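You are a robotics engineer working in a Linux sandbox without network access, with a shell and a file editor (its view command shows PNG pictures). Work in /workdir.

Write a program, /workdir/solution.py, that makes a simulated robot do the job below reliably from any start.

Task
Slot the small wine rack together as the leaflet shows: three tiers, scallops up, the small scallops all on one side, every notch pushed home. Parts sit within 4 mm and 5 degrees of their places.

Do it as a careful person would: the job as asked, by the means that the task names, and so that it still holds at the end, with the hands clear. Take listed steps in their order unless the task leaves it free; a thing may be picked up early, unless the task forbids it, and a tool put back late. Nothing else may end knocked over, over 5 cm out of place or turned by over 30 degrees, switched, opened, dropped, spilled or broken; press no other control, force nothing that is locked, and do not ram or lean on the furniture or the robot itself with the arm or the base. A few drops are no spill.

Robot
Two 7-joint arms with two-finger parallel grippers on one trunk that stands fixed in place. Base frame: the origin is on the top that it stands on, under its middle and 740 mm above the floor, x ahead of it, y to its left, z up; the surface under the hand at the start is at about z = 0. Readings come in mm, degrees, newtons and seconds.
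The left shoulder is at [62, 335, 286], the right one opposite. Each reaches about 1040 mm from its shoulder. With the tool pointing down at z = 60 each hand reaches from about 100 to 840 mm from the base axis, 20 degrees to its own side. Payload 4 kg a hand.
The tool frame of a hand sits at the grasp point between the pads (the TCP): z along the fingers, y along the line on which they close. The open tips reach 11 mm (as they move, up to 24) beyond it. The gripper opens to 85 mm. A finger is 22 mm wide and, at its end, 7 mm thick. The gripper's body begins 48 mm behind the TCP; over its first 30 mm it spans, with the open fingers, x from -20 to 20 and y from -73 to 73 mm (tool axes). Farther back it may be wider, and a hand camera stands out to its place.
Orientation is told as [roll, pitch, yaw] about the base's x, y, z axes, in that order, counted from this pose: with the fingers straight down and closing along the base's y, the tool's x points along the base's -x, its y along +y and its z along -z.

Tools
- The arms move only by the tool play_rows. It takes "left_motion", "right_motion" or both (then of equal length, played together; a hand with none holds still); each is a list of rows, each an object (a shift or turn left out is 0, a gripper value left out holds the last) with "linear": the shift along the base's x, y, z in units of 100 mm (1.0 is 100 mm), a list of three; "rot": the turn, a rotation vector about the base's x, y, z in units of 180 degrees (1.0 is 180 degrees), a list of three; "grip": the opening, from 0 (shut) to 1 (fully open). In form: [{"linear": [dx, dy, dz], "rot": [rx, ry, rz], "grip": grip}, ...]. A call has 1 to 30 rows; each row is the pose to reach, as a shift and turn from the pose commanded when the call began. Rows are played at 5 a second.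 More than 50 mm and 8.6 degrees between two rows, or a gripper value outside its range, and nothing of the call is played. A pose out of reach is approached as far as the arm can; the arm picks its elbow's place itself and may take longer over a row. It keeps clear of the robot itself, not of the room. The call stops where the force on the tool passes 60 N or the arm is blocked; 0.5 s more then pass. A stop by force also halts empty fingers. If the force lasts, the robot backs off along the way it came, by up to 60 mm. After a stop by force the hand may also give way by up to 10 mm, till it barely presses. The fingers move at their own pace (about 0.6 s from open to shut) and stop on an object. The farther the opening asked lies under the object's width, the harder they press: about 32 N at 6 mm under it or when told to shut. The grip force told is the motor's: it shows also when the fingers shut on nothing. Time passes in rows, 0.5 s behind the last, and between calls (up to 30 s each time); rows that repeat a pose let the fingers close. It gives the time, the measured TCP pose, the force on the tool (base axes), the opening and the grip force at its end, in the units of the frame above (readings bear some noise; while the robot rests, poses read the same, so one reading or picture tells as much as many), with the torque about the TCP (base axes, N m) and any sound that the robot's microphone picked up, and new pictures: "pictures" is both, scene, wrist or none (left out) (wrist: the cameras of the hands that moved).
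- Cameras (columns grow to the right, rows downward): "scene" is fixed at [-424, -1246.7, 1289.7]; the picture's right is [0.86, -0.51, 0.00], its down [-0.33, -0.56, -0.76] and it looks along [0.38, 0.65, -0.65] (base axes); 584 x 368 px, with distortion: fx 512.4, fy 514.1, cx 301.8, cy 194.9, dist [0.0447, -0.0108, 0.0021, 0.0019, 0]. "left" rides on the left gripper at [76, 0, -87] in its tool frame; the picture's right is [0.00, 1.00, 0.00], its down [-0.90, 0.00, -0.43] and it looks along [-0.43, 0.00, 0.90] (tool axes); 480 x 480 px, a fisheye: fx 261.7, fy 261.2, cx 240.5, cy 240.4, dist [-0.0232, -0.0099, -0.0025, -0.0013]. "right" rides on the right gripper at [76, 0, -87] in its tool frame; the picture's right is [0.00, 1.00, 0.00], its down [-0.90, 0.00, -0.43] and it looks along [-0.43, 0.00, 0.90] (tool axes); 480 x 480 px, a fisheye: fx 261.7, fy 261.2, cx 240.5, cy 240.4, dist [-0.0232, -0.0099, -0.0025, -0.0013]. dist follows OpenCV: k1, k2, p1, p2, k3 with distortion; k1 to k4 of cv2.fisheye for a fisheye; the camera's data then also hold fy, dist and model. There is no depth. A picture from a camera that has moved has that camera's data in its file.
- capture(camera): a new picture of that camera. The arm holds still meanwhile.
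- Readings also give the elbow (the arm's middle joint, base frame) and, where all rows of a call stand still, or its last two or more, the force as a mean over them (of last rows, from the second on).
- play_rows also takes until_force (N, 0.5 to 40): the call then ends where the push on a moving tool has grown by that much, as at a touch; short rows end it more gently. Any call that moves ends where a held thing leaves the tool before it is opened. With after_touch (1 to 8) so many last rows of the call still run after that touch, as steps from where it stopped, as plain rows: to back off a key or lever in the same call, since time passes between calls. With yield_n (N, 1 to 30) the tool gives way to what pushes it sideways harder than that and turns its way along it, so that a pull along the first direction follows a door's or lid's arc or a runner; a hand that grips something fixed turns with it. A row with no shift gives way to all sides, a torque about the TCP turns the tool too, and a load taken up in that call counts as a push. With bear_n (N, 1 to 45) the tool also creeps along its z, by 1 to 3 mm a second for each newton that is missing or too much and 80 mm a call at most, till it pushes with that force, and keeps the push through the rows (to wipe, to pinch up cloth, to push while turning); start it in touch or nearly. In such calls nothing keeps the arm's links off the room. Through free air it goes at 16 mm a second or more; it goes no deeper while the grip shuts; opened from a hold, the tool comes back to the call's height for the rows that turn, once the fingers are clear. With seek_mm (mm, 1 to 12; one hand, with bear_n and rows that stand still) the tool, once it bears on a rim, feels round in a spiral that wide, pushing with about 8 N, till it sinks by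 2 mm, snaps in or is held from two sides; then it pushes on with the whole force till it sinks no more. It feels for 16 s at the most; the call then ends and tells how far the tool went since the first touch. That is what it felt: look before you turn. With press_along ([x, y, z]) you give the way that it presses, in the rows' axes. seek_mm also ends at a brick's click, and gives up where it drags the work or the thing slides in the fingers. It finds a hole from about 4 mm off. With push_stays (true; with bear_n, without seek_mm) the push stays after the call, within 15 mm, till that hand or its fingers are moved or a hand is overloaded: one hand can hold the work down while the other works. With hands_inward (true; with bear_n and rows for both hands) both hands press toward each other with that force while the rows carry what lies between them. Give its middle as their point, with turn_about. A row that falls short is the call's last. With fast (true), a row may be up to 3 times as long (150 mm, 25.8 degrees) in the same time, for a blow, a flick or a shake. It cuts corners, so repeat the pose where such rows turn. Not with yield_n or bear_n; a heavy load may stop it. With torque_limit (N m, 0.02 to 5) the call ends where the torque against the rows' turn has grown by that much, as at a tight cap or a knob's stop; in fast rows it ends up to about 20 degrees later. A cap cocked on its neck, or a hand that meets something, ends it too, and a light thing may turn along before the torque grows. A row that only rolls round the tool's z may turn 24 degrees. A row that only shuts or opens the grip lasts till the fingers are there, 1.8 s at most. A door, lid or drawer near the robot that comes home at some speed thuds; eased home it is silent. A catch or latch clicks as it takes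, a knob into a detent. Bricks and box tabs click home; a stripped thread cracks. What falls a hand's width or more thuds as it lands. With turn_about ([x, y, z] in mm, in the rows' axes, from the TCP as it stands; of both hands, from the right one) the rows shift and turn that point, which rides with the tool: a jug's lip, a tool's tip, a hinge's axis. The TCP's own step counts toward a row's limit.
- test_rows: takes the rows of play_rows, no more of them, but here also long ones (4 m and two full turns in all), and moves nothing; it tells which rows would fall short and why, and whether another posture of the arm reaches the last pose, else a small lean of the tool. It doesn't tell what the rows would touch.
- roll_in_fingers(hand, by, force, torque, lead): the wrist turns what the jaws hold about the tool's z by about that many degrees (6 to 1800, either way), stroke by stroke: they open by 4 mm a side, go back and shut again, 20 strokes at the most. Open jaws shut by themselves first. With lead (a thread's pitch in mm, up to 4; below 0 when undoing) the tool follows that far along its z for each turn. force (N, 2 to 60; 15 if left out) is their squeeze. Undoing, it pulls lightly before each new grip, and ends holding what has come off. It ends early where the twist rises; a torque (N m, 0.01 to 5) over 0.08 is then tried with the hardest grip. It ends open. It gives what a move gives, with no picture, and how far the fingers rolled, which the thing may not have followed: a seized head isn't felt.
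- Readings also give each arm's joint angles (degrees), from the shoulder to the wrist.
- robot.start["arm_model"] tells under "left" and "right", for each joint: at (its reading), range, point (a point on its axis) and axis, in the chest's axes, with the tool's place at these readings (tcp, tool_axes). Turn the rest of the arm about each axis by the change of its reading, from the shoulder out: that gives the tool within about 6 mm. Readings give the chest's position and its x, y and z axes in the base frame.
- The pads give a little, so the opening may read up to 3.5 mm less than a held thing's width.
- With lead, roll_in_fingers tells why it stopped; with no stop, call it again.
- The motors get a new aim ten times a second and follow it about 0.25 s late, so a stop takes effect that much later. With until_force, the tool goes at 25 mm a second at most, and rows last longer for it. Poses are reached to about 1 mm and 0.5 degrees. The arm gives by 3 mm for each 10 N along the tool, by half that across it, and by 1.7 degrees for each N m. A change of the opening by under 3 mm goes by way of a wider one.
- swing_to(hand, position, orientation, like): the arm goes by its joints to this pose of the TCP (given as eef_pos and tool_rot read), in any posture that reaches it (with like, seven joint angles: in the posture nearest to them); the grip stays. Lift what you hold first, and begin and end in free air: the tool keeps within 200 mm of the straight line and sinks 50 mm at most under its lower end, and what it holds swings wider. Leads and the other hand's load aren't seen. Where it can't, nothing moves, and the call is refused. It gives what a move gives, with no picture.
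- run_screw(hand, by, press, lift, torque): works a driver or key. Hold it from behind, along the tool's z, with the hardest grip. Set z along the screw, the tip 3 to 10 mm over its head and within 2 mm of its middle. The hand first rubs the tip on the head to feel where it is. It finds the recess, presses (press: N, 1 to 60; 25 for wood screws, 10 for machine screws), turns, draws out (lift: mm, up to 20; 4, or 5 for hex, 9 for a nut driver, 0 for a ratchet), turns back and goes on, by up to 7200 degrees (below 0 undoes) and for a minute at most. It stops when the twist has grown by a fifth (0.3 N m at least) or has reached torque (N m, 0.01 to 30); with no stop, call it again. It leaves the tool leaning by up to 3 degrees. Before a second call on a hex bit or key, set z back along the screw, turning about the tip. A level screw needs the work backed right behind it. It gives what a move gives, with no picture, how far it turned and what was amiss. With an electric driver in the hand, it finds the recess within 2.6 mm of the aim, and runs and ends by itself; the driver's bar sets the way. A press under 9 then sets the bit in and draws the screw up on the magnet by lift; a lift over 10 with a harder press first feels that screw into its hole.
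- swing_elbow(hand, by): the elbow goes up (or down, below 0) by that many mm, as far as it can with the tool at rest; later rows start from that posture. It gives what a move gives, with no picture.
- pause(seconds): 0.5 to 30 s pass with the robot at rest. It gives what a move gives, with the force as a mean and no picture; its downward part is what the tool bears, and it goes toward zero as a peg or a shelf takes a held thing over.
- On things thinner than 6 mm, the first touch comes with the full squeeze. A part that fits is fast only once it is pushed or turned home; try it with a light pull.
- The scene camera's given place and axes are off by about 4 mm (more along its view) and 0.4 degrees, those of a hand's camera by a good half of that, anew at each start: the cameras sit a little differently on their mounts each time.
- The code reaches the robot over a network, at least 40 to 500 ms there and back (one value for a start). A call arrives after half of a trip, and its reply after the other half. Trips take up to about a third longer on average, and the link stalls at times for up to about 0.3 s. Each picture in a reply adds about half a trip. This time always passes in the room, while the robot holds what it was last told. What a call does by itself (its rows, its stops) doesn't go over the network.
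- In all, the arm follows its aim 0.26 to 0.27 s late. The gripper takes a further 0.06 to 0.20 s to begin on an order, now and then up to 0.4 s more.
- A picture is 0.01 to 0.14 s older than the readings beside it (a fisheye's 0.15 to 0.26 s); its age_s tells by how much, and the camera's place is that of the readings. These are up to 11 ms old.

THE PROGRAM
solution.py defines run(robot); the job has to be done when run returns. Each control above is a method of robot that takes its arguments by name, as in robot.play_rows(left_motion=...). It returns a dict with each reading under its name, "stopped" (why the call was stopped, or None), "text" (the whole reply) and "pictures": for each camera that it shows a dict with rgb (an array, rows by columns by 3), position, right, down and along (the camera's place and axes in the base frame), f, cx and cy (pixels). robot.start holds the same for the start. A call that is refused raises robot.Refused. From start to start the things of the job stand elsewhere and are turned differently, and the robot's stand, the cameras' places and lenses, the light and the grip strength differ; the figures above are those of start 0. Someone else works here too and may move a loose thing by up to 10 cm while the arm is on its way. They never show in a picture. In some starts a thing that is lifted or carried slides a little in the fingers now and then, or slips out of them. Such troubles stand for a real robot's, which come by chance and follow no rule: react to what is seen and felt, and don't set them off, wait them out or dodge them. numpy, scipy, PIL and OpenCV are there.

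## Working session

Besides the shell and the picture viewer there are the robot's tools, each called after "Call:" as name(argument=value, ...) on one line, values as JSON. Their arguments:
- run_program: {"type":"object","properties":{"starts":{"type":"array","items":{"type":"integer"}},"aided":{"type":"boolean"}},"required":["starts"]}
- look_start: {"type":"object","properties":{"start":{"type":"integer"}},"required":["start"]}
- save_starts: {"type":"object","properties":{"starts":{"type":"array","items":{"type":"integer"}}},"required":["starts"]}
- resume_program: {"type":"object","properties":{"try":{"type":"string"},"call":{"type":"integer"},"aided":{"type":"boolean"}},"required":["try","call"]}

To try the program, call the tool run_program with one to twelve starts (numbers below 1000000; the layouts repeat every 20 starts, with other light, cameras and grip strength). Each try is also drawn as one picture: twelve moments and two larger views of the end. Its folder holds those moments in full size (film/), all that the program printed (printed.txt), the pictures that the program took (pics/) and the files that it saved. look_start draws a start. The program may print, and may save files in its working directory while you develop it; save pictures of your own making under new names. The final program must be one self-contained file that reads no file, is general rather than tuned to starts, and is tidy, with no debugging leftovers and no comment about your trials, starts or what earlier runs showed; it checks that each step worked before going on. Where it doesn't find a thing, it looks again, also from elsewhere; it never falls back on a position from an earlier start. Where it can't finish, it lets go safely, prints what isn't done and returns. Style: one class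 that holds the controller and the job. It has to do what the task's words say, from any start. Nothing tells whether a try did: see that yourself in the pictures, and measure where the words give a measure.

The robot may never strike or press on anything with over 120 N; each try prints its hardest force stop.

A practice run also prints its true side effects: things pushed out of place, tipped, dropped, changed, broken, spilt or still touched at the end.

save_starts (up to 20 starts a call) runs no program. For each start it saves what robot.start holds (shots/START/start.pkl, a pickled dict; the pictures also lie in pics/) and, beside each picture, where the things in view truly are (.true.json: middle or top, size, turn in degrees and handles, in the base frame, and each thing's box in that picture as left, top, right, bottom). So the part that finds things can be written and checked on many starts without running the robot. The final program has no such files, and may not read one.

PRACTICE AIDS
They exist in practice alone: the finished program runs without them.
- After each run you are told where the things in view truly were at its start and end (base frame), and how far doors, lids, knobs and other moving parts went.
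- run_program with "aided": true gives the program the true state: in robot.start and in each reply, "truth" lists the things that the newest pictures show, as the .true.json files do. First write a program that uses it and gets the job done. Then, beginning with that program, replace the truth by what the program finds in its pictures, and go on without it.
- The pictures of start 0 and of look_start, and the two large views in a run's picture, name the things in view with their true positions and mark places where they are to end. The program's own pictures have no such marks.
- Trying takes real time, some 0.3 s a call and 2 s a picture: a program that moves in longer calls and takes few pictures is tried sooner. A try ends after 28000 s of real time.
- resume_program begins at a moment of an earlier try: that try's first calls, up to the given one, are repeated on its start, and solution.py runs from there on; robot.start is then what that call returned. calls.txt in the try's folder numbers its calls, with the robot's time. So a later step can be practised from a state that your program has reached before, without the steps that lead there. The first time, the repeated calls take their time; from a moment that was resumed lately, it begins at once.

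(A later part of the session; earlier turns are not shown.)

```bash
cd /workdir/dev && cat src/50_job.py; cat rec.py
```

```text
    # ------------------------------------------------------------------ the job

    def survey(self, views=()):
        """Look the table over and find every part anew; what isn't found is looked for from elsewhere."""
        first, views = self.leaflet is None, list(views)
        floor = max([0 if first else 300] + [self.part_column(part.kind, part.pose)[-1] + 80 for part in self.parts])
        for stations in SWEEPS:
            views += self.sweep([(x, step, max(z, floor), yaw) for x, step, z, yaw in stations])
            leaflet = self.find_leaflet(views)
            self.leaflet = self.leaflet if leaflet is None else leaflet
            self.dump('find', [v.key for v in views])  #DBG
            self.parts = self.find_parts(views, calibrate=first)
            debug('survey', self.state['time'], len(self.parts), [(p.kind[0], *np.round(p.pose[:2, 3]).astype(int).tolist()) for p in self.loose()], round(min([9] + [p.match for p in self.loose()]), 2))  #DBG
            if self.leaflet is not None and len(self.parts) == len(STOCK):
                break
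        if self.leaflet is None:
            raise RuntimeError("the leaflet can't be found, so the hands can't keep clear of it")
        self.in_doubt, self.just_surveyed = False, True

    def holding(self, hand):
        return EAR - 4 < self.opening(hand) < THICK + 3.5

    def approach(self, part, hold):
        """Where the tool starts its last stretch to this hold."""
        if not plain(hold):
            return part.pose @ hold @ frame(origin=(0, 0, -APPROACH))
        return part.pose @ raised(hold, max(self.shapes[part.kind].height, 44) + 32 - hold[2, 3])

    def pick(self, move):
        """Look at the part from above, take it, and tell whether it is in the hand."""
        hand, part, width = move.hand, move.part, EAR if by_ear(move.hold) else THICK
        part.pose, self.in_doubt = move.source, True
        self.bed_down(part)
        near = self.approach(part, move.hold)
        over = raised(near, max(TRAVEL_HEIGHT - near[2, 3], 28))
        if not self.travel({hand: over}, floor=TRAVEL_HEIGHT, opening=width + 9, pictures=True):
            return False
        view = self.look(hand)
        self.fit([view], [part], self.parts, (5, 3, 2))
        debug('  pick', self.state['time'], untwist(inverse(move.source) @ part.pose), round(part.match, 2), 'surprise', self.surprise(view))  #DBG
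        if part.match < 0.45 or (self.surprise(view) > 400 and not self.just_surveyed):
            return False
        grip, near = part.pose @ move.hold, self.approach(part, move.hold)
        cramped = self.clearance(apply(grip, self.hand_points), self.surroundings(hand, part).columns).min() < 1
        if cramped or (part.kind == "side" and fallen(part.pose) and self.mend_top(view, part)):
            self.in_doubt = False
            return False
        if self.move(hand, near):
            return False
        if self.move(hand, grip, 10.0, until_force=TOUCH) and np.linalg.norm((self.tool(hand) - grip)[:3, 3]) > 3.5:
            debug('  touched', untwist(inverse(grip) @ self.tool(hand)), self.state[hand + '_ft_force'])  #DBG
            self.move(hand, near)
            self.move(hand, over)
            return False
        self.set_fingers(hand, 0, pictures=True)
        if not self.holding(hand):
            debug('  width', self.opening(hand))  #DBG
            self.let_go(hand)
            return False
        self.in_doubt = False
        part.held, part.hold, part.pose = hand, move.hold, inverse(self.tool(hand)) @ part.pose
        if plain(move.hold):
            self.centre_in_fingers(part)
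            if standing(move.source):
                self.calibrate_on(self.look(hand), part)
        return True

    def mend_top(self, view, part):
        """Only its cut corners tell a side's top: turn its pose round if they show below, and tell whether they do."""
        shape = self.shapes[part.kind]
        below, above = (self.support([view], part, corners((shape.low[0] + 1, shape.high[0] - 1), (-8, 0, 8), (z,)))
                        for z in (1, shape.height - 1))
        debug('  corners', below, above)  #DBG
        if above > below + 0.4:
            part.pose = part.pose @ self.flip(part.kind)
        return above > below + 0.4

    def calibrate_on(self, view, part):
        """A board that is gripped but still stands on the table has a known pose: true up the camera on it."""
        before = dict(self.mount), dict(self.fringe), self.mount_trust
        p0 = part.pose  #DBG
        part.give = FIRM_GIVE
        self.fit([view], [part], self.parts, (4, 3, 2), calibrate=True)
        debug('  calib', untwist(inverse(p0) @ part.pose)[0].round(1), round(part.match, 2), untwist(inverse(before[0][view.hand]) @ self.mount[view.hand]), round(self.fringe[view.hand], 2))  #DBG
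        if part.match < 0.55:
            self.mount, self.fringe, self.mount_trust = before
        self.centre_in_fingers(part)

    @staticmethod
    def centre_in_fingers(part):
        """Between the pads a board can only shift and turn in its own plane."""
        part.pose = inverse(part.hold) @ twist(untwist(part.hold @ part.pose) * (1, 0, 1, 0, 1, 0))

    def follow_slide(self, view, part):
        """Measure how the part lies in the fingers now; tell whether it is still there and that is clear."""
        if not self.holding(part.held):
            return False
        before, part.give = part.pose, HELD_GIVE
        self.fit([view], [part], self.parts, (6, 4, 3, 2))
        if part.match < 0.55 or np.abs(untwist(inverse(before) @ part.pose)).max() > 6:
            debug('  first try', untwist(inverse(before) @ part.pose), round(part.match, 2))  #DBG
            part.pose = before
            self.search([view], part, self.parts, np.arange(-28, 9, 4), np.arange(-16, 17, 4))
        slide = untwist(inverse(before) @ part.pose)
        debug('  held', slide, round(part.match, 2), part.expected, 'w', self.opening(part.held))  #DBG
        if np.abs(slide).max() < 0.7 or part.match < 0.4:
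            part.pose = before
        self.centre_in_fingers(part)
        return part.match >= 0.4

    def let_go(self, hand):
        self.set_fingers(hand, (self.opening(hand) if self.holding(hand) else THICK) + 9)
        self.move(hand, raised(self.aim[hand], 55), 18.0)

    def supports(self, slot):
        return [other.part for other in self.slots if slot is not None and other.tier == slot.tier - 1]

    def seat(self, slot, target, views):
        """Where a board belongs, going by the notches of the two that carry it; None if they aren't there."""
        supports = self.supports(slot)
        olds = [p.pose for p in supports]  #DBG
        for part in supports:
            part.pose, part.give = upright(*part.pose[:2, 3], yaw_of(part.pose), LEVELS[slot.tier - 1]), RACK_GIVE
        self.fit(views, supports, self.parts, (4, 3, 2))
        notches = []
        for part in supports:
            shape = self.shapes[part.kind]
            ends = apply(part.pose, corners(np.array([-1, 1]) * (shape.length / 2 - NOTCH_INSET), (0,), (shape.height - NOTCH_DEPTH,)))
            notches.append(ends[np.linalg.norm(ends - target[:3, 3], axis=1).argmin(), :2])
        line = (notches[0] - notches[1]) * np.sign((notches[0] - notches[1]) @ target[:2, 0])
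        debug('  seat', [(untwist(inverse(o) @ p.pose)[[0, 1, 3, 5]], round(p.match, 2), p.expected) for o, p in zip(olds, supports)], 'span', round(np.linalg.norm(line), 2))  #DBG
        if sum(part.match * part.expected for part in supports) < 0.4 * sum(part.expected for part in supports):
            return None
        return upright(*np.mean(notches, axis=0), np.degrees(np.arctan2(line[1], line[0])), LEVELS[slot.tier])

    def misfit(self, kind, pose, target):
        """How far a board's notches are from their places, whichever way round: along, across and in height."""
        reach = self.shapes[kind].length / 2 - NOTCH_INSET
        ends = corners((-reach, reach), (0,), (0,))
        return np.min([np.abs(apply(inverse(way) @ pose, ends) - ends).max(axis=0) for way in both_ways(target)], axis=0)

    def lower(self, hand, part, target, overlap):
        """Go down till the part touches, and push it into its notches if it has any to enter."""
        goal = target @ inverse(part.pose)
        free = self.settle(hand, raised(goal, overlap / 2 + 3))
        t0, e0 = self.state['time'], untwist(inverse(target) @ self.tool(hand) @ part.pose)  #DBG
        if free:
            self.move(hand, raised(goal, -5), 6.0, until_force=TOUCH)
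        debug('  down', t0, e0[[0, 1, 5]], untwist(inverse(target) @ self.tool(hand) @ part.pose), self.state[hand + '_ft_force'])  #DBG
        if overlap and self.holding(hand):
            self.play({hand: [self.aim[hand]]}, rest=4, bear_n=PUSH, press_along=[0, 0, -1])
            debug('  bear', untwist(inverse(target) @ self.tool(hand) @ part.pose), self.state[hand + '_ft_force'], self.state[hand + '_moment'])  #DBG
        self.move(hand, raised(self.aim[hand], (self.tool(hand) - self.aim[hand])[2, 3]), pictures=True)

    def place(self, hand, part, target, slot):
        """Carry the held part to its target and set it down or slot it in; tell whether it is there."""
        overlap = OVERLAP if self.supports(slot) else 0.0
        if not self.travel({hand: raised(target @ inverse(part.pose), overlap + 50)}, pictures=True):
            return False
        views = [self.look(hand)]
        if not self.follow_slide(views[0], part):
            return False
        for attempt, (along, across, yaw) in enumerate(NUDGES):
            if overlap:
                self.move(hand, raised(target @ inverse(part.pose), overlap + 12), 20.0, rest=1, pictures=True)
                views[1:] = [self.look(hand)]
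                if not self.follow_slide(views[1], part):
                    return False
                target = self.seat(slot, target, views)
                if target is None:
                    return False
            self.lower(hand, part, target @ upright(along, across, yaw) if overlap else target, overlap)
            if not self.follow_slide(self.look(hand), part):
                return False
            misfit = self.misfit(part.kind, self.tool(hand) @ part.pose, target)
            debug('  misfit', self.state['time'], misfit)  #DBG
            exact = slot is not None and slot.tier == 0 and len(self.open_slots(["foot"])) == 1
            height = (self.tool(hand) @ part.pose - target)[2, 3]
            if abs(height) < 2.8 and misfit[2] < 5.0 and misfit[1] < (1.0 + 0.2 * attempt if exact else 5.0):
                self.release(hand, part, slot, target[2, 3])
                return True
            self.move(hand, raised(self.aim[hand], 8 + overlap / 2), 8.0)
        return False

    def release(self, hand, part, slot, level):
        pose = self.tool(hand) @ part.pose
        part.held, part.slot, part.pose = None, slot, upright(*pose[:2, 3], yaw_of(pose), level)
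        self.let_go(hand)
        if slot is not None:
            slot.part = part
            self.follow_site()

    def follow_site(self):
        """The rack stands where its first foot came to stand, and then where its topmost whole tier is."""
        filled = [slot for slot in self.slots if slot.part]
        pair = filled[:len(filled) // 2 * 2][-2:] or filled
        yaw = yaw_of(self.site)
        yaw += np.mean([wrap(yaw_of(slot.part.pose) - yaw_of(slot.local) - yaw, 180) for slot in pair])
        middle = np.mean([slot.part.pose[:3, 3] - turn("z", yaw) @ slot.local[:3, 3] for slot in pair], axis=0)
        self.site = upright(*middle[:2], yaw)

    def follow_swing(self, view, part):
        """A board held by its ear swings between the pads: measure how it hangs."""
        pivot, before, part.give, fits = frame(origin=(0, 0, 18)), part.pose, PERCHED_GIVE, [(0.45, part.pose)]
        for angle in np.arange(-63, 64, 7):
            part.pose = pivot @ frame(turn("y", angle)) @ inverse(pivot) @ before
            self.fit([view], [part], self.parts, (8, 6, 4, 3, 2))
            fits.append((part.match * part.expected / (part.expected + 20), part.pose))
        part.match, part.pose = max(fits, key=lambda fit: fit[0])
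        debug('  RIGHT', self.state['time'], untwist(inverse(before) @ part.pose), round(max(f[0] for f in fits[1:]), 2), 'w', self.opening(part.held), self.joints(part.held))  #DBG

    def turn_over(self, move):
        """Carry a board in an odd hold to its target, where the tool slants to set it down; tell whether it got there."""
        hand, part, goal = move.hand, move.part, move.target @ move.hold
        height = self.shapes[part.kind].height
        self.move(hand, raised(self.aim[hand], height - 30), 15.0, rest=1, pictures=True)
        if by_ear(move.hold):
            self.follow_swing(self.look(hand), part)
        over = (levelled if lean_of(goal) > SLANT else raised)(goal, max(75, height + 30 - goal[2, 3]))
        if not (self.holding(hand) and self.travel({hand: over}, pictures=True)):
            return False
        if standing(move.target):
            for lift in (30, 15):
                self.follow_swing(self.look(hand), part)
                goal = move.target @ inverse(part.pose)
                if not self.holding(hand) or self.move(hand, raised(goal, lift), rest=1, pictures=True):
                    return False
        else:
            self.move(hand, raised(goal, (over - goal)[2, 3]))
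        self.move(hand, raised(goal, -10), 6.0, until_force=TOUCH / 2)
        debug('  SET', untwist(inverse(move.target) @ self.tool(hand) @ part.pose), self.state[hand + '_ft_force'], self.state['stopped'])  #DBG
        part.held, part.pose, self.in_doubt = None, move.target, True
        self.set_fingers(hand, self.opening(hand) + 9)
        self.move(hand, self.aim[hand] @ frame(origin=(0, 0, -APPROACH)), 12.0)
        self.move(hand, raised(self.aim[hand], 30))
        self.move(hand, levelled(self.aim[hand], 20))
        return True

    def carry_out(self, move):
        hand, part = move.hand, move.part
        debug('MOVE', self.state['time'], part.kind, hand, part.pose[:2, 3], '->', move.target[:3, 3], round(yaw_of(move.target)), 'slot' if move.slot else 'PARK', 'hold', move.hold[:3, 3], round(lean_of(move.source @ move.hold)), round(lean_of(move.target @ move.hold)), round(move.cost, 1))  #DBG
        source, target = move.source @ move.hold, move.target @ move.hold
        stops = [(levelled if lean_of(target) > SLANT else raised)(target, 75), target]
        self.retire(HANDS[hand == "left"])
        self.ready_arm(hand, [raised(source, 75), source] + stops + stops[:1])
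        if self.pick(move):
            self.move(hand, raised(self.aim[hand], 30), 15.0)
            if self.place(hand, part, move.target, move.slot) if plain(move.hold) else self.turn_over(move):
                self.just_surveyed = False
                return
            self.in_doubt = True
            debug('  PUTBACK', self.state['time'], self.holding(hand), self.tool(hand)[:3, 3])  #DBG
            if self.holding(hand):
                self.travel({hand: raised(move.source @ inverse(part.pose), 45)})
            self.put_down(part)
        self.failed_grips.append((hand, source))

    def put_down(self, part):
        """Stand a held part on what is under it, and let go; if it has left the fingers, its place isn't known."""
        hand = part.held
        if self.holding(hand):
            height = apply(self.tool(hand) @ part.pose, self.shapes[part.kind].hull)[:, 2].min()
            self.move(hand, raised(self.aim[hand], -height - 15), 6.0, until_force=TOUCH)
        if self.holding(hand):
            part.held, part.pose = None, self.tool(hand) @ part.pose
        else:
            self.parts = [other for other in self.parts if other is not part]
        self.let_go(hand)

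    def build(self):
        """Move by move; the table is surveyed again after any mishap, and once more to check the finished rack."""
        self.survey(self.find_wall())
        for _ in range(MOST_MOVES):
            if self.just_surveyed and not any(slot.part for slot in self.slots):
                self.choose_site()
            self.dump('plan')  #DBG
            self.carry_out(self.next_move())
            if self.in_doubt or not self.open_slots(BOARDS):
                self.survey()
                if not self.open_slots(BOARDS):
                    return
        raise RuntimeError("too many moves went wrong")

    def dump(self, name, extra=None):  #DBG
        import pickle  #DBG
        pickle.dump((name, self.state['time'], extra, {k: v for k, v in vars(self).items() if k not in ('robot', 'shapes', 'holds', 'ear_holds', 'hand_points', 'surprise_mask', 'state')}, dict(self.state, pictures={})), open('states.pkl', 'ab'))  #DBG
    def work(self):
        np.set_printoptions(precision=1, suppress=True, linewidth=200, legacy='1.25')  #DBG
        try:
            self.build()
        except (RuntimeError, self.robot.Refused) as problem:
            debug('Not finished', problem)  #DBG
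            print("Stopped:", problem)
        for part in [part for part in self.parts if part.held]:
            self.put_down(part)
        for hand in HANDS:
            self.retire(hand)
        missing = [f"{slot.kind} board of layer {slot.tier + 1}" for slot in self.slots if not slot.part]
        print("Not in place: " + ", ".join(missing) if missing else "The rack is complete.")
        debug('done', self.state['time'], len(missing))  #DBG


class Recorder:
    def __init__(self, robot):
        self.robot, self.Refused, self.start, self.log = robot, robot.Refused, robot.start, []
        self.keep("start", {}, robot.start)

    def keep(self, name, kw, r):
        c = {k: v for k, v in r.items() if k != "pictures"}
        c["pictures"] = {h: {a: (cv2.imencode(".png", b)[1] if a == "rgb" else b) for a, b in p.items()} for h, p in (r.get("pictures") or {}).items()}
        self.log.append((name, kw, c))

    def __getattr__(self, name):
        def call(**kw):
            r = getattr(self.robot, name)(**kw)
            self.keep(name, kw, r)
            return r
        return call


plain_run = run


def run(robot):
    import pickle
    recorder = Recorder(robot)
    try:
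        plain_run(recorder)
    finally:
        pickle.dump(recorder.log, open("log.pkl", "wb"))
```

Call:
run_program(starts=[67,68,69,70,71,72,73,74,82,83])

```text
start 67: the program ran to its end; ended at 487 s after 248 calls; force stops 0; side effects: none; picture: runs/026_start67/film.png
truly, at the start (base frame, mm): low foot middle [279.0, 3.0, 17.0], turned -172.0 degrees; low foot middle [322.0, -252.0, 17.0], turned -3.0 degrees; neck rail middle [246.0, -129.0, 22.0], turned 39.0 degrees; bottle rail middle [250.0, 140.0, 22.0], turned 2.0 degrees; tall side middle [257.0, -328.0, 51.0], turned -3.0 degrees; tall side middle [301.0, -375.0, 51.0], turned 2.0 degrees; neck rail middle [262.0, 201.0, 22.0], turned -5.0 degrees; bottle rail middle [300.0, 57.0, 22.0], turned -177.0 degrees; tall side middle [314.0, -455.0, 51.0], turned 2.0 degrees; tall side middle [272.0, -568.0, 51.0], turned 31.0 degrees; neck rail middle [314.0, 410.0, 22.0], turned 12.0 degrees; bottle rail middle [270.0, 295.0, 22.0], turned -2.0 degrees; leaflet middle [579.0, -179.0, 133.0], turned -92.0 degrees
truly, at the end (base frame, mm): low foot middle [421.0, -110.0, 17.0], turned -89.0 degrees; low foot middle [197.0, -111.0, 17.0], turned -89.0 degrees; neck rail middle [309.0, -32.0, 136.0], turned 0.0 degrees; bottle rail middle [311.0, -188.0, 136.0], turned 0.0 degrees; tall side middle [422.0, -110.0, 85.0], turned -90.0 degrees; tall side middle [422.0, -110.0, 187.0], turned 91.0 degrees; neck rail middle [309.0, -32.0, 34.0], turned 0.0 degrees; bottle rail middle [310.0, -188.0, 34.0], turned -180.0 degrees; tall side middle [198.0, -110.0, 85.0], turned 90.0 degrees; tall side middle [198.0, -109.0, 187.0], turned 91.0 degrees; neck rail middle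 [309.0, -32.0, 238.0], turned 0.0 degrees; bottle rail middle [311.0, -188.0, 238.0], turned 180.0 degrees; leaflet middle [579.0, -179.0, 133.0], turned -92.0 degrees
The rack is complete.

start 68: the program ran to its end; ended at 555 s after 252 calls; force stops 0; side effects: none; picture: runs/026_start68/film.png
truly, at the start (base frame, mm): low foot middle [259.0, -40.0, 17.0], turned 42.0 degrees; low foot middle [215.0, -164.0, 17.0], turned 14.0 degrees; neck rail middle [335.0, 115.0, 22.0], turned 13.0 degrees; bottle rail middle [320.0, 185.0, 22.0], turned 0.0 degrees; tall side middle [337.0, -248.0, 51.0], turned -4.0 degrees; tall side middle [221.0, -328.0, 51.0], turned 19.0 degrees; neck rail middle [407.0, 238.0, 22.0], turned -2.0 degrees; bottle rail middle [335.0, 289.0, 22.0], turned 1.0 degrees; tall side middle [307.0, -421.0, 51.0], turned 5.0 degrees; tall side middle [233.0, -496.0, 51.0], turned 5.0 degrees; neck rail middle [339.0, 342.0, 22.0], turned -2.0 degrees; bottle rail middle [324.0, 458.0, 22.0], turned -151.0 degrees; leaflet middle [572.0, -158.0, 133.0], turned -93.0 degrees
truly, at the end (base frame, mm): low foot middle [412.0, -61.0, 17.0], turned 90.0 degrees; low foot middle [188.0, -61.0, 17.0], turned 90.0 degrees; neck rail middle [299.0, 17.0, 34.0], turned 0.0 degrees; bottle rail middle [299.0, -139.0, 34.0], turned 0.0 degrees; tall side middle [188.0, -62.0, 85.0], turned -90.0 degrees; tall side middle [412.0, -61.0, 187.0], turned 90.0 degrees; neck rail middle [299.0, 16.0, 136.0], turned 0.0 degrees; bottle rail middle [300.0, -140.0, 136.0], turned 0.0 degrees; tall side middle [412.0, -62.0, 85.0], turned 90.0 degrees; tall side middle [188.0, -63.0, 187.0], turned 90.0 degrees; neck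 rail middle [299.0, 17.0, 238.0], turned 0.0 degrees; bottle rail middle [300.0, -140.0, 238.0], turned -180.0 degrees; hanging loop middle [360.0, -770.0, 27.0], turned -90.0 degrees; leaflet middle [572.0, -158.0, 133.0], turned -93.0 degrees
The rack is complete.

start 69: the program ran to its end; ended at 484 s after 249 calls; force stops 0; side effects: none; picture: runs/026_start69/film.png
truly, at the start (base frame, mm): low foot middle [311.0, 110.0, 17.0], turned -172.0 degrees; low foot middle [226.0, -49.0, 17.0], turned 110.0 degrees; neck rail middle [236.0, 186.0, 22.0], turned 173.0 degrees; bottle rail middle [297.0, 241.0, 22.0], turned -2.0 degrees; tall side middle [331.0, -212.0, 51.0], turned -19.0 degrees; tall side middle [291.0, -286.0, 51.0], turned 4.0 degrees; neck rail middle [412.0, 284.0, 22.0], turned -2.0 degrees; bottle rail middle [372.0, 353.0, 22.0], turned 1.0 degrees; tall side middle [272.0, -352.0, 51.0], turned 11.0 degrees; tall side middle [208.0, -459.0, 51.0], turned 24.0 degrees; neck rail middle [341.0, 419.0, 22.0], turned 1.0 degrees; bottle rail middle [337.0, 519.0, 22.0], turned -18.0 degrees; leaflet middle [571.0, -32.0, 133.0], turned -90.0 degrees
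truly, at the end (base frame, mm): low foot middle [403.0, 8.0, 17.0], turned -90.0 degrees; low foot middle [179.0, 10.0, 17.0], turned 90.0 degrees; neck rail middle [291.0, 87.0, 34.0], turned 180.0 degrees; bottle rail middle [291.0, -69.0, 34.0], turned 0.0 degrees; tall side middle [179.0, 9.0, 85.0], turned -90.0 degrees; tall side middle [403.0, 8.0, 85.0], turned 90.0 degrees; neck rail middle [292.0, 87.0, 136.0], turned 0.0 degrees; bottle rail middle [291.0, -69.0, 136.0], turned 0.0 degrees; tall side middle [403.0, 9.0, 187.0], turned 90.0 degrees; tall side middle [180.0, 10.0, 187.0], turned 90.0 degrees; neck rail middle [291.0, 87.0, 238.0], turned 0.0 degrees; bottle rail middle [291.0, -69.0, 238.0], turned 0.0 degrees; hanging loop middle [360.0, -720.0, 27.0], turned -90.0 degrees; brass crown middle [380.0, -800.0, 12.0], turned -90.0 degrees; candle sleeve middle [288.0, -787.0, 29.0], turned -90.0 degrees; candle sleeve middle [222.0, -754.0, 29.0], turned -90.0 degrees
The rack is complete.

start 70: the program ran to its end; ended at 544 s after 265 calls; force stops 0; side effects: none; picture: runs/026_start70/film.png
truly, at the start (base frame, mm): low foot middle [383.0, -1.0, 17.0], turned 8.0 degrees; low foot middle [234.0, -169.0, 17.0], turned -31.0 degrees; neck rail middle [354.0, 88.0, 22.0], turned 0.0 degrees; bottle rail middle [265.0, 161.0, 22.0], turned -164.0 degrees; tall side middle [274.0, -361.0, 51.0], turned -2.0 degrees; tall side middle [252.0, -317.0, 51.0], turned 3.0 degrees; neck rail middle [357.0, 419.0, 22.0], turned 162.0 degrees; bottle rail middle [320.0, 235.0, 22.0], turned 0.0 degrees; tall side middle [357.0, -414.0, 51.0], turned -1.0 degrees; tall side middle [236.0, -559.0, 51.0], turned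 1.0 degrees; neck rail middle [394.0, 285.0, 22.0], turned 7.0 degrees; bottle rail middle [330.0, 340.0, 22.0], turned -1.0 degrees; leaflet middle [619.0, -100.0, 133.0], turned -90.0 degrees
truly, at the end (base frame, mm): low foot middle [421.0, -73.0, 17.0], turned 90.0 degrees; low foot middle [197.0, -73.0, 17.0], turned -90.0 degrees; neck rail middle [309.0, 5.0, 34.0], turned 0.0 degrees; bottle rail middle [310.0, -151.0, 34.0], turned -180.0 degrees; tall side middle [422.0, -73.0, 85.0], turned -90.0 degrees; tall side middle [422.0, -74.0, 187.0], turned 90.0 degrees; neck rail middle [311.0, 5.0, 238.0], turned 180.0 degrees; bottle rail middle [310.0, -151.0, 136.0], turned 0.0 degrees; tall side middle [198.0, -73.0, 85.0], turned 90.0 degrees; tall side middle [198.0, -74.0, 187.0], turned 90.0 degrees; neck rail middle [310.0, 5.0, 136.0], turned 0.0 degrees; bottle rail middle [311.0, -152.0, 238.0], turned 0.0 degrees; hanging loop middle [360.0, -820.0, 27.0], turned -90.0 degrees
The rack is complete.

start 71: the program ran to its end; ended at 642 s after 260 calls; force stops 0; side effects: none; picture: runs/026_start71/film.png
truly, at the start (base frame, mm): low foot middle [318.0, 53.0, 17.0], turned 178.0 degrees; low foot middle [285.0, -168.0, 17.0], turned 15.0 degrees; neck rail middle [260.0, -42.0, 22.0], turned -19.0 degrees; bottle rail middle [324.0, 200.0, 22.0], turned -162.0 degrees; tall side middle [299.0, -247.0, 51.0], turned 5.0 degrees; tall side middle [386.0, -317.0, 51.0], turned -1.0 degrees; neck rail middle [389.0, 509.0, 22.0], turned 170.0 degrees; bottle rail middle [422.0, 318.0, 22.0], turned -170.0 degrees; tall side middle [329.0, -383.0, 51.0], turned 0.0 degrees; tall side middle [384.0, -457.0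, 51.0], turned 15.0 degrees; neck rail middle [383.0, 379.0, 22.0], turned 0.0 degrees; bottle rail middle [293.0, 430.0, 22.0], turned 173.0 degrees; leaflet middle [593.0, 16.0, 133.0], turned -89.0 degrees
truly, at the end (base frame, mm): low foot middle [422.0, -1.0, 17.0], turned 90.0 degrees; low foot middle [199.0, 0.0, 17.0], turned 90.0 degrees; neck rail middle [310.0, 78.0, 34.0], turned 180.0 degrees; bottle rail middle [311.0, -78.0, 34.0], turned 180.0 degrees; tall side middle [423.0, -1.0, 85.0], turned 90.0 degrees; tall side middle [198.0, 1.0, 85.0], turned 90.0 degrees; neck rail middle [310.0, 78.0, 136.0], turned 180.0 degrees; bottle rail middle [311.0, -78.0, 136.0], turned 180.0 degrees; tall side middle [199.0, 1.0, 187.0], turned 90.0 degrees; tall side middle [423.0, -2.0, 187.0], turned 90.0 degrees; neck rail middle [310.0, 78.0, 238.0], turned -1.0 degrees; bottle rail middle [311.0, -79.0, 238.0], turned 179.0 degrees; hanging loop middle [360.0, -720.0, 27.0], turned -90.0 degrees; brass crown middle [380.0, -800.0, 12.0], turned -90.0 degrees; candle sleeve middle [288.0, -787.0, 29.0], turned -90.0 degrees; candle sleeve middle [222.0, -754.0, 29.0], turned -90.0 degrees
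The rack is complete.

start 72: the program ran to its end; ended at 507 s after 227 calls; force stops 0; side effects: none; picture: runs/026_start72/film.png
truly, at the start (base frame, mm): low foot middle [298.0, -96.0, 17.0], turned -172.0 degrees; low foot middle [328.0, -160.0, 17.0], turned -6.0 degrees; neck rail middle [298.0, -35.0, 22.0], turned -179.0 degrees; bottle rail middle [301.0, 73.0, 22.0], turned -14.0 degrees; tall side middle [231.0, -236.0, 51.0], turned 9.0 degrees; tall side middle [359.0, -306.0, 51.0], turned -1.0 degrees; neck rail middle [255.0, 217.0, 22.0], turned 22.0 degrees; bottle rail middle [426.0, 332.0, 22.0], turned 179.0 degrees; tall side middle [318.0, -368.0, 51.0], turned -13.0 degrees; tall side middle [315.0, -461.0, 51.0], turned 4.0 degrees; neck rail middle [305.0, 409.0, 22.0], turned -6.0 degrees; bottle rail middle [332.0, 518.0, 22.0], turned 154.0 degrees; leaflet middle [606.0, 54.0, 133.0], turned -87.0 degrees
truly, at the end (base frame, mm): low foot middle [202.0, -30.0, 17.0], turned -105.0 degrees; low foot middle [418.0, -88.0, 17.0], turned 75.0 degrees; neck rail middle [330.0, 17.0, 136.0], turned -15.0 degrees; bottle rail middle [290.0, -134.0, 34.0], turned -15.0 degrees; tall side middle [418.0, -88.0, 85.0], turned 75.0 degrees; tall side middle [202.0, -30.0, 85.0], turned 75.0 degrees; neck rail middle [330.0, 16.0, 34.0], turned -15.0 degrees; bottle rail middle [291.0, -134.0, 136.0], turned 165.0 degrees; tall side middle [202.0, -29.0, 187.0], turned 75.0 degrees; tall side middle [419.0, -87.0, 187.0], turned 75.0 degrees; neck rail middle [330.0, 18.0, 238.0], turned -15.0 degrees; bottle rail middle [291.0, -134.0, 238.0], turned 165.0 degrees; hanging loop middle [360.0, -720.0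, 27.0], turned -90.0 degrees; brass crown middle [380.0, -800.0, 12.0], turned -90.0 degrees; candle sleeve middle [288.0, -787.0, 29.0], turned -90.0 degrees; candle sleeve middle [222.0, -754.0, 29.0], turned -90.0 degrees
The rack is complete.

start 73: the program ran to its end; ended at 692 s after 270 calls; force stops 0; side effects: none; picture: runs/026_start73/film.png
truly, at the start (base frame, mm): low foot middle [338.0, 191.0, 17.0], turned -8.0 degrees; low foot middle [371.0, -75.0, 17.0], turned 18.0 degrees; neck rail middle [193.0, 93.0, 22.0], turned -170.0 degrees; bottle rail middle [318.0, 343.0, 22.0], turned -180.0 degrees; tall side middle [219.0, -155.0, 51.0], turned 6.0 degrees; tall side middle [340.0, -211.0, 51.0], turned -3.0 degrees; neck rail middle [355.0, 627.0, 22.0], turned 24.0 degrees; bottle rail middle [316.0, 429.0, 22.0], turned -3.0 degrees; tall side middle [324.0, -264.0, 51.0], turned -7.0 degrees; tall side middle [366.0, -352.0, 51.0], turned -16.0 degrees; neck rail middle [240.0, 479.0, 22.0], turned 2.0 degrees; bottle rail middle [332.0, 527.0, 22.0], turned -2.0 degrees; leaflet middle [605.0, 131.0, 133.0], turned -88.0 degrees
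truly, at the end (base frame, mm): low foot middle [198.0, 59.0, 17.0], turned -90.0 degrees; low foot middle [422.0, 58.0, 17.0], turned 90.0 degrees; neck rail middle [310.0, 136.0, 34.0], turned 180.0 degrees; bottle rail middle [311.0, -20.0, 34.0], turned 180.0 degrees; tall side middle [423.0, 58.0, 85.0], turned 90.0 degrees; tall side middle [198.0, 59.0, 85.0], turned -90.0 degrees; neck rail middle [311.0, 136.0, 238.0], turned 0.0 degrees; bottle rail middle [311.0, -20.0, 136.0], turned 0.0 degrees; tall side middle [198.0, 59.0, 187.0], turned 90.0 degrees; tall side middle [423.0, 58.0, 187.0], turned 90.0 degrees; neck rail middle [311.0, 136.0, 136.0], turned 0.0 degrees; bottle rail middle [310.0, -20.0, 238.0], turned 0.0 degrees; hanging loop middle [360.0, -620.0, 27.0], turned -90.0 degrees; brass crown middle [380.0, -700.0, 12.0], turned -90.0 degrees; candle sleeve middle [288.0, -687.0, 29.0], turned -90.0 degrees; candle sleeve middle [222.0, -654.0, 29.0], turned -90.0 degrees
The rack is complete.

start 74: the program ran to its end; ended at 448 s after 199 calls; force stops 0; side effects: none; picture: runs/026_start74/film.png
truly, at the start (base frame, mm): low foot middle [340.0, 125.0, 17.0], turned -179.0 degrees; low foot middle [294.0, 42.0, 17.0], turned 172.0 degrees; neck rail middle [277.0, 350.0, 22.0], turned -154.0 degrees; bottle rail middle [345.0, 224.0, 22.0], turned 8.0 degrees; tall side middle [354.0, -51.0, 51.0], turned 7.0 degrees; tall side middle [354.0, -112.0, 51.0], turned -6.0 degrees; neck rail middle [222.0, 461.0, 22.0], turned 6.0 degrees; bottle rail middle [304.0, 529.0, 22.0], turned -180.0 degrees; tall side middle [319.0, -171.0, 51.0], turned -5.0 degrees; tall side middle [287.0, -243.0,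 51.0], turned 8.0 degrees; neck rail middle [234.0, 586.0, 22.0], turned 5.0 degrees; bottle rail middle [230.0, 706.0, 22.0], turned -30.0 degrees; leaflet middle [619.0, 200.0, 133.0], turned -90.0 degrees
truly, at the end (base frame, mm): low foot middle [419.0, 170.0, 17.0], turned 105.0 degrees; low foot middle [203.0, 110.0, 17.0], turned 105.0 degrees; neck rail middle [290.0, 215.0, 34.0], turned -164.0 degrees; bottle rail middle [332.0, 64.0, 136.0], turned 15.0 degrees; tall side middle [419.0, 169.0, 85.0], turned -75.0 degrees; tall side middle [203.0, 109.0, 85.0], turned -75.0 degrees; neck rail middle [290.0, 215.0, 136.0], turned 15.0 degrees; bottle rail middle [332.0, 64.0, 34.0], turned -165.0 degrees; tall side middle [419.0, 169.0, 187.0], turned -74.0 degrees; tall side middle [204.0, 110.0, 187.0], turned -75.0 degrees; neck rail middle [290.0, 215.0, 238.0], turned 15.0 degrees; bottle rail middle [332.0, 64.0, 238.0], turned 15.0 degrees; hanging loop middle [360.0, -520.0, 27.0], turned -90.0 degrees; brass crown middle [380.0, -600.0, 12.0], turned -90.0 degrees; candle sleeve middle [288.0, -587.0, 29.0], turned -90.0 degrees; brass column middle [380.0, -690.0, 41.0], turned -90.0 degrees
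The rack is complete.

start 82: the program ran to its end; ended at 434 s after 206 calls; force stops 0; side effects: none; picture: runs/026_start82/film.png
truly, at the start (base frame, mm): low foot middle [280.0, -20.0, 17.0], turned 140.0 degrees; low foot middle [284.0, -167.0, 17.0], turned -19.0 degrees; neck rail middle [239.0, 122.0, 22.0], turned -8.0 degrees; bottle rail middle [352.0, 183.0, 22.0], turned 0.0 degrees; tall side middle [343.0, -284.0, 51.0], turned 13.0 degrees; tall side middle [292.0, -364.0, 51.0], turned -4.0 degrees; neck rail middle [315.0, 241.0, 22.0], turned 1.0 degrees; bottle rail middle [326.0, 282.0, 22.0], turned 0.0 degrees; tall side middle [258.0, -417.0, 51.0], turned -3.0 degrees; tall side middle [382.0, -498.0, 51.0], turned -10.0 degrees; neck rail middle [321.0, 340.0, 22.0], turned 9.0 degrees; bottle rail middle [424.0, 414.0, 22.0], turned 0.0 degrees; leaflet middle [580.0, -111.0, 133.0], turned -95.0 degrees
truly, at the end (base frame, mm): low foot middle [422.0, -63.0, 17.0], turned 90.0 degrees; low foot middle [198.0, -63.0, 17.0], turned -90.0 degrees; neck rail middle [310.0, 15.0, 34.0], turned 0.0 degrees; bottle rail middle [310.0, -141.0, 34.0], turned 0.0 degrees; tall side middle [198.0, -63.0, 85.0], turned 90.0 degrees; tall side middle [422.0, -63.0, 85.0], turned 90.0 degrees; neck rail middle [310.0, 15.0, 238.0], turned 0.0 degrees; bottle rail middle [310.0, -141.0, 238.0], turned 0.0 degrees; tall side middle [422.0, -63.0, 187.0], turned -90.0 degrees; tall side middle [198.0, -63.0, 187.0], turned 90.0 degrees; neck rail middle [310.0, 15.0, 136.0], turned 0.0 degrees; bottle rail middle [311.0, -141.0, 136.0], turned 0.0 degrees; hanging loop middle [360.0, -770.0, 27.0], turned -90.0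 degrees
The rack is complete.

start 83: the program ran to its end; ended at 496 s after 200 calls; force stops 0; side effects: none; picture: runs/026_start83/film.png
truly, at the start (base frame, mm): low foot middle [306.0, 240.0, 17.0], turned -165.0 degrees; low foot middle [281.0, 56.0, 17.0], turned 18.0 degrees; neck rail middle [357.0, 611.0, 22.0], turned -5.0 degrees; bottle rail middle [320.0, 335.0, 22.0], turned 0.0 degrees; tall side middle [227.0, -113.0, 51.0], turned 2.0 degrees; tall side middle [376.0, -172.0, 51.0], turned -5.0 degrees; neck rail middle [298.0, 383.0, 22.0], turned 5.0 degrees; bottle rail middle [330.0, 434.0, 22.0], turned 2.0 degrees; tall side middle [304.0, -261.0, 51.0], turned -1.0 degrees; tall side middle [430.0, -358.0, 51.0], turned -15.0 degrees; neck rail middle [336.0, 485.0, 22.0], turned -5.0 degrees; bottle rail middle [378.0, 549.0, 22.0], turned 4.0 degrees; leaflet middle [619.0, 100.0, 133.0], turned -90.0 degrees
truly, at the end (base frame, mm): low foot middle [198.0, 82.0, 17.0], turned -90.0 degrees; low foot middle [422.0, 80.0, 17.0], turned 90.0 degrees; neck rail middle [309.0, 159.0, 238.0], turned -1.0 degrees; bottle rail middle [310.0, 3.0, 34.0], turned -1.0 degrees; tall side middle [422.0, 80.0, 85.0], turned 90.0 degrees; tall side middle [198.0, 82.0, 85.0], turned -90.0 degrees; neck rail middle [310.0, 159.0, 34.0], turned -1.0 degrees; bottle rail middle [310.0, 3.0, 136.0], turned 0.0 degrees; tall side middle [422.0, 80.0, 187.0], turned -90.0 degrees; tall side middle [198.0, 82.0, 187.0], turned 90.0 degrees; neck rail middle [310.0, 159.0, 136.0], turned 0.0 degrees; bottle rail middle [310.0, 2.0, 238.0], turned -1.0 degrees; hanging loop middle [360.0, -620.0, 27.0], turned -90.0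 degrees; brass crown middle [380.0, -700.0, 12.0], turned -90.0 degrees; candle sleeve middle [288.0, -687.0, 29.0], turned -90.0 degrees; candle sleeve middle [222.0, -654.0, 29.0], turned -90.0 degrees
The rack is complete.
```

```bash
cd /workdir/dev && python ev.py 026 2>&1 | cut -c1-220 | head -120; python t32.py 026 2>&1 | tail -20
```

```text
67 S12 | park | stuck(160.0 neck right) | u | S12 | done 486.6 0
68 S12 | u | STOP(347.5 side right 371.4 stopped in row 16 (right hand): the held thing left the t) | ASTRAY 371.4 right [-104.7    9.6    2.4   -0.    -0.6   -0.3] [9.3, -13.3, -31.0, 117.7,  | PUTBACK 371.4 False [ 197
69 u | S12 | u | slide(215.7 side right: [ 0.3 -3.2 -0.2]) | slide(348.7 side right: [-0.7 -5.9  0.8]) | S12 | done 483.9 0
70 S12 | u | u | S12 | done 543.6 0
71 S12 | park | width 0.0 | u | u | S11 | S12 | u | u | S12 | done 641.4 0
72 S12 | park | slide(37.8 neck right: [-0.1 -3.2 -0.4]) | slide(37.8 neck right: [ -0.4 -16.8   0.1]) | slide(342.3 side right: [ -2.2 -29.8   0.2]) | S12 | done 507.2 0
73 u | u | S12 | park | width 0.0 | S11 | S12 | u | slide(279.9 neck right: [ -0.2 -25.8   0.3]) | slide(360.1 side left: [ 1.1 -7.8 -0.6]) | u | STOP(563.2 neck left 581.5 stopped in row 11 (left hand): the held thing l
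74 u | S12 | park | u | u | S12 | done 447.5 0
82 S12 | slide(246.2 bottle left: [-0.1 -3.1  0.1]) | S12 | done 433.9 0
83 u | u | S12 | slide(40.5 foot left: [ 0.2 -3.4 -0.4]) | u | S12 | done 495.4 0
026_start74 794 least room (188, 393.1) 
026_start82 546 least room (103, 256.3) 
026_start83 693 least room (145, 434.9) 
upright 1023 real minus model room, percentiles [-58.  -9.  -5.  -2.   0.   2.  13.]
slanted 28 real minus model room, percentiles [-3. -3. -3. -2.  0.  2.  4.]
[[231. 207. 149.   0.   0.]
 [452. 232. 199.   0.   0.]
 [701. 468. 446.   0.   0.]
 [413. 278. 260.   0.   0.]
 [331. 258. 244.   0.   0.]
 [250. 239. 229.   0.   1.]
 [322. 328. 321.   0.   0.]
 [112. 107. 100.   0.   0.]
 [228. 414. 408.   0.   0.]
 [173. 162. 157.   0.   0.]
 [184. 175. 169.   0.   0.]
 [397. 406. 401.   1.   0.]
 [439. 361. 356.   0.   0.]
 [105.  95.  90.   0.   0.]
 [261. 199. 194.   0.   1.]]
```

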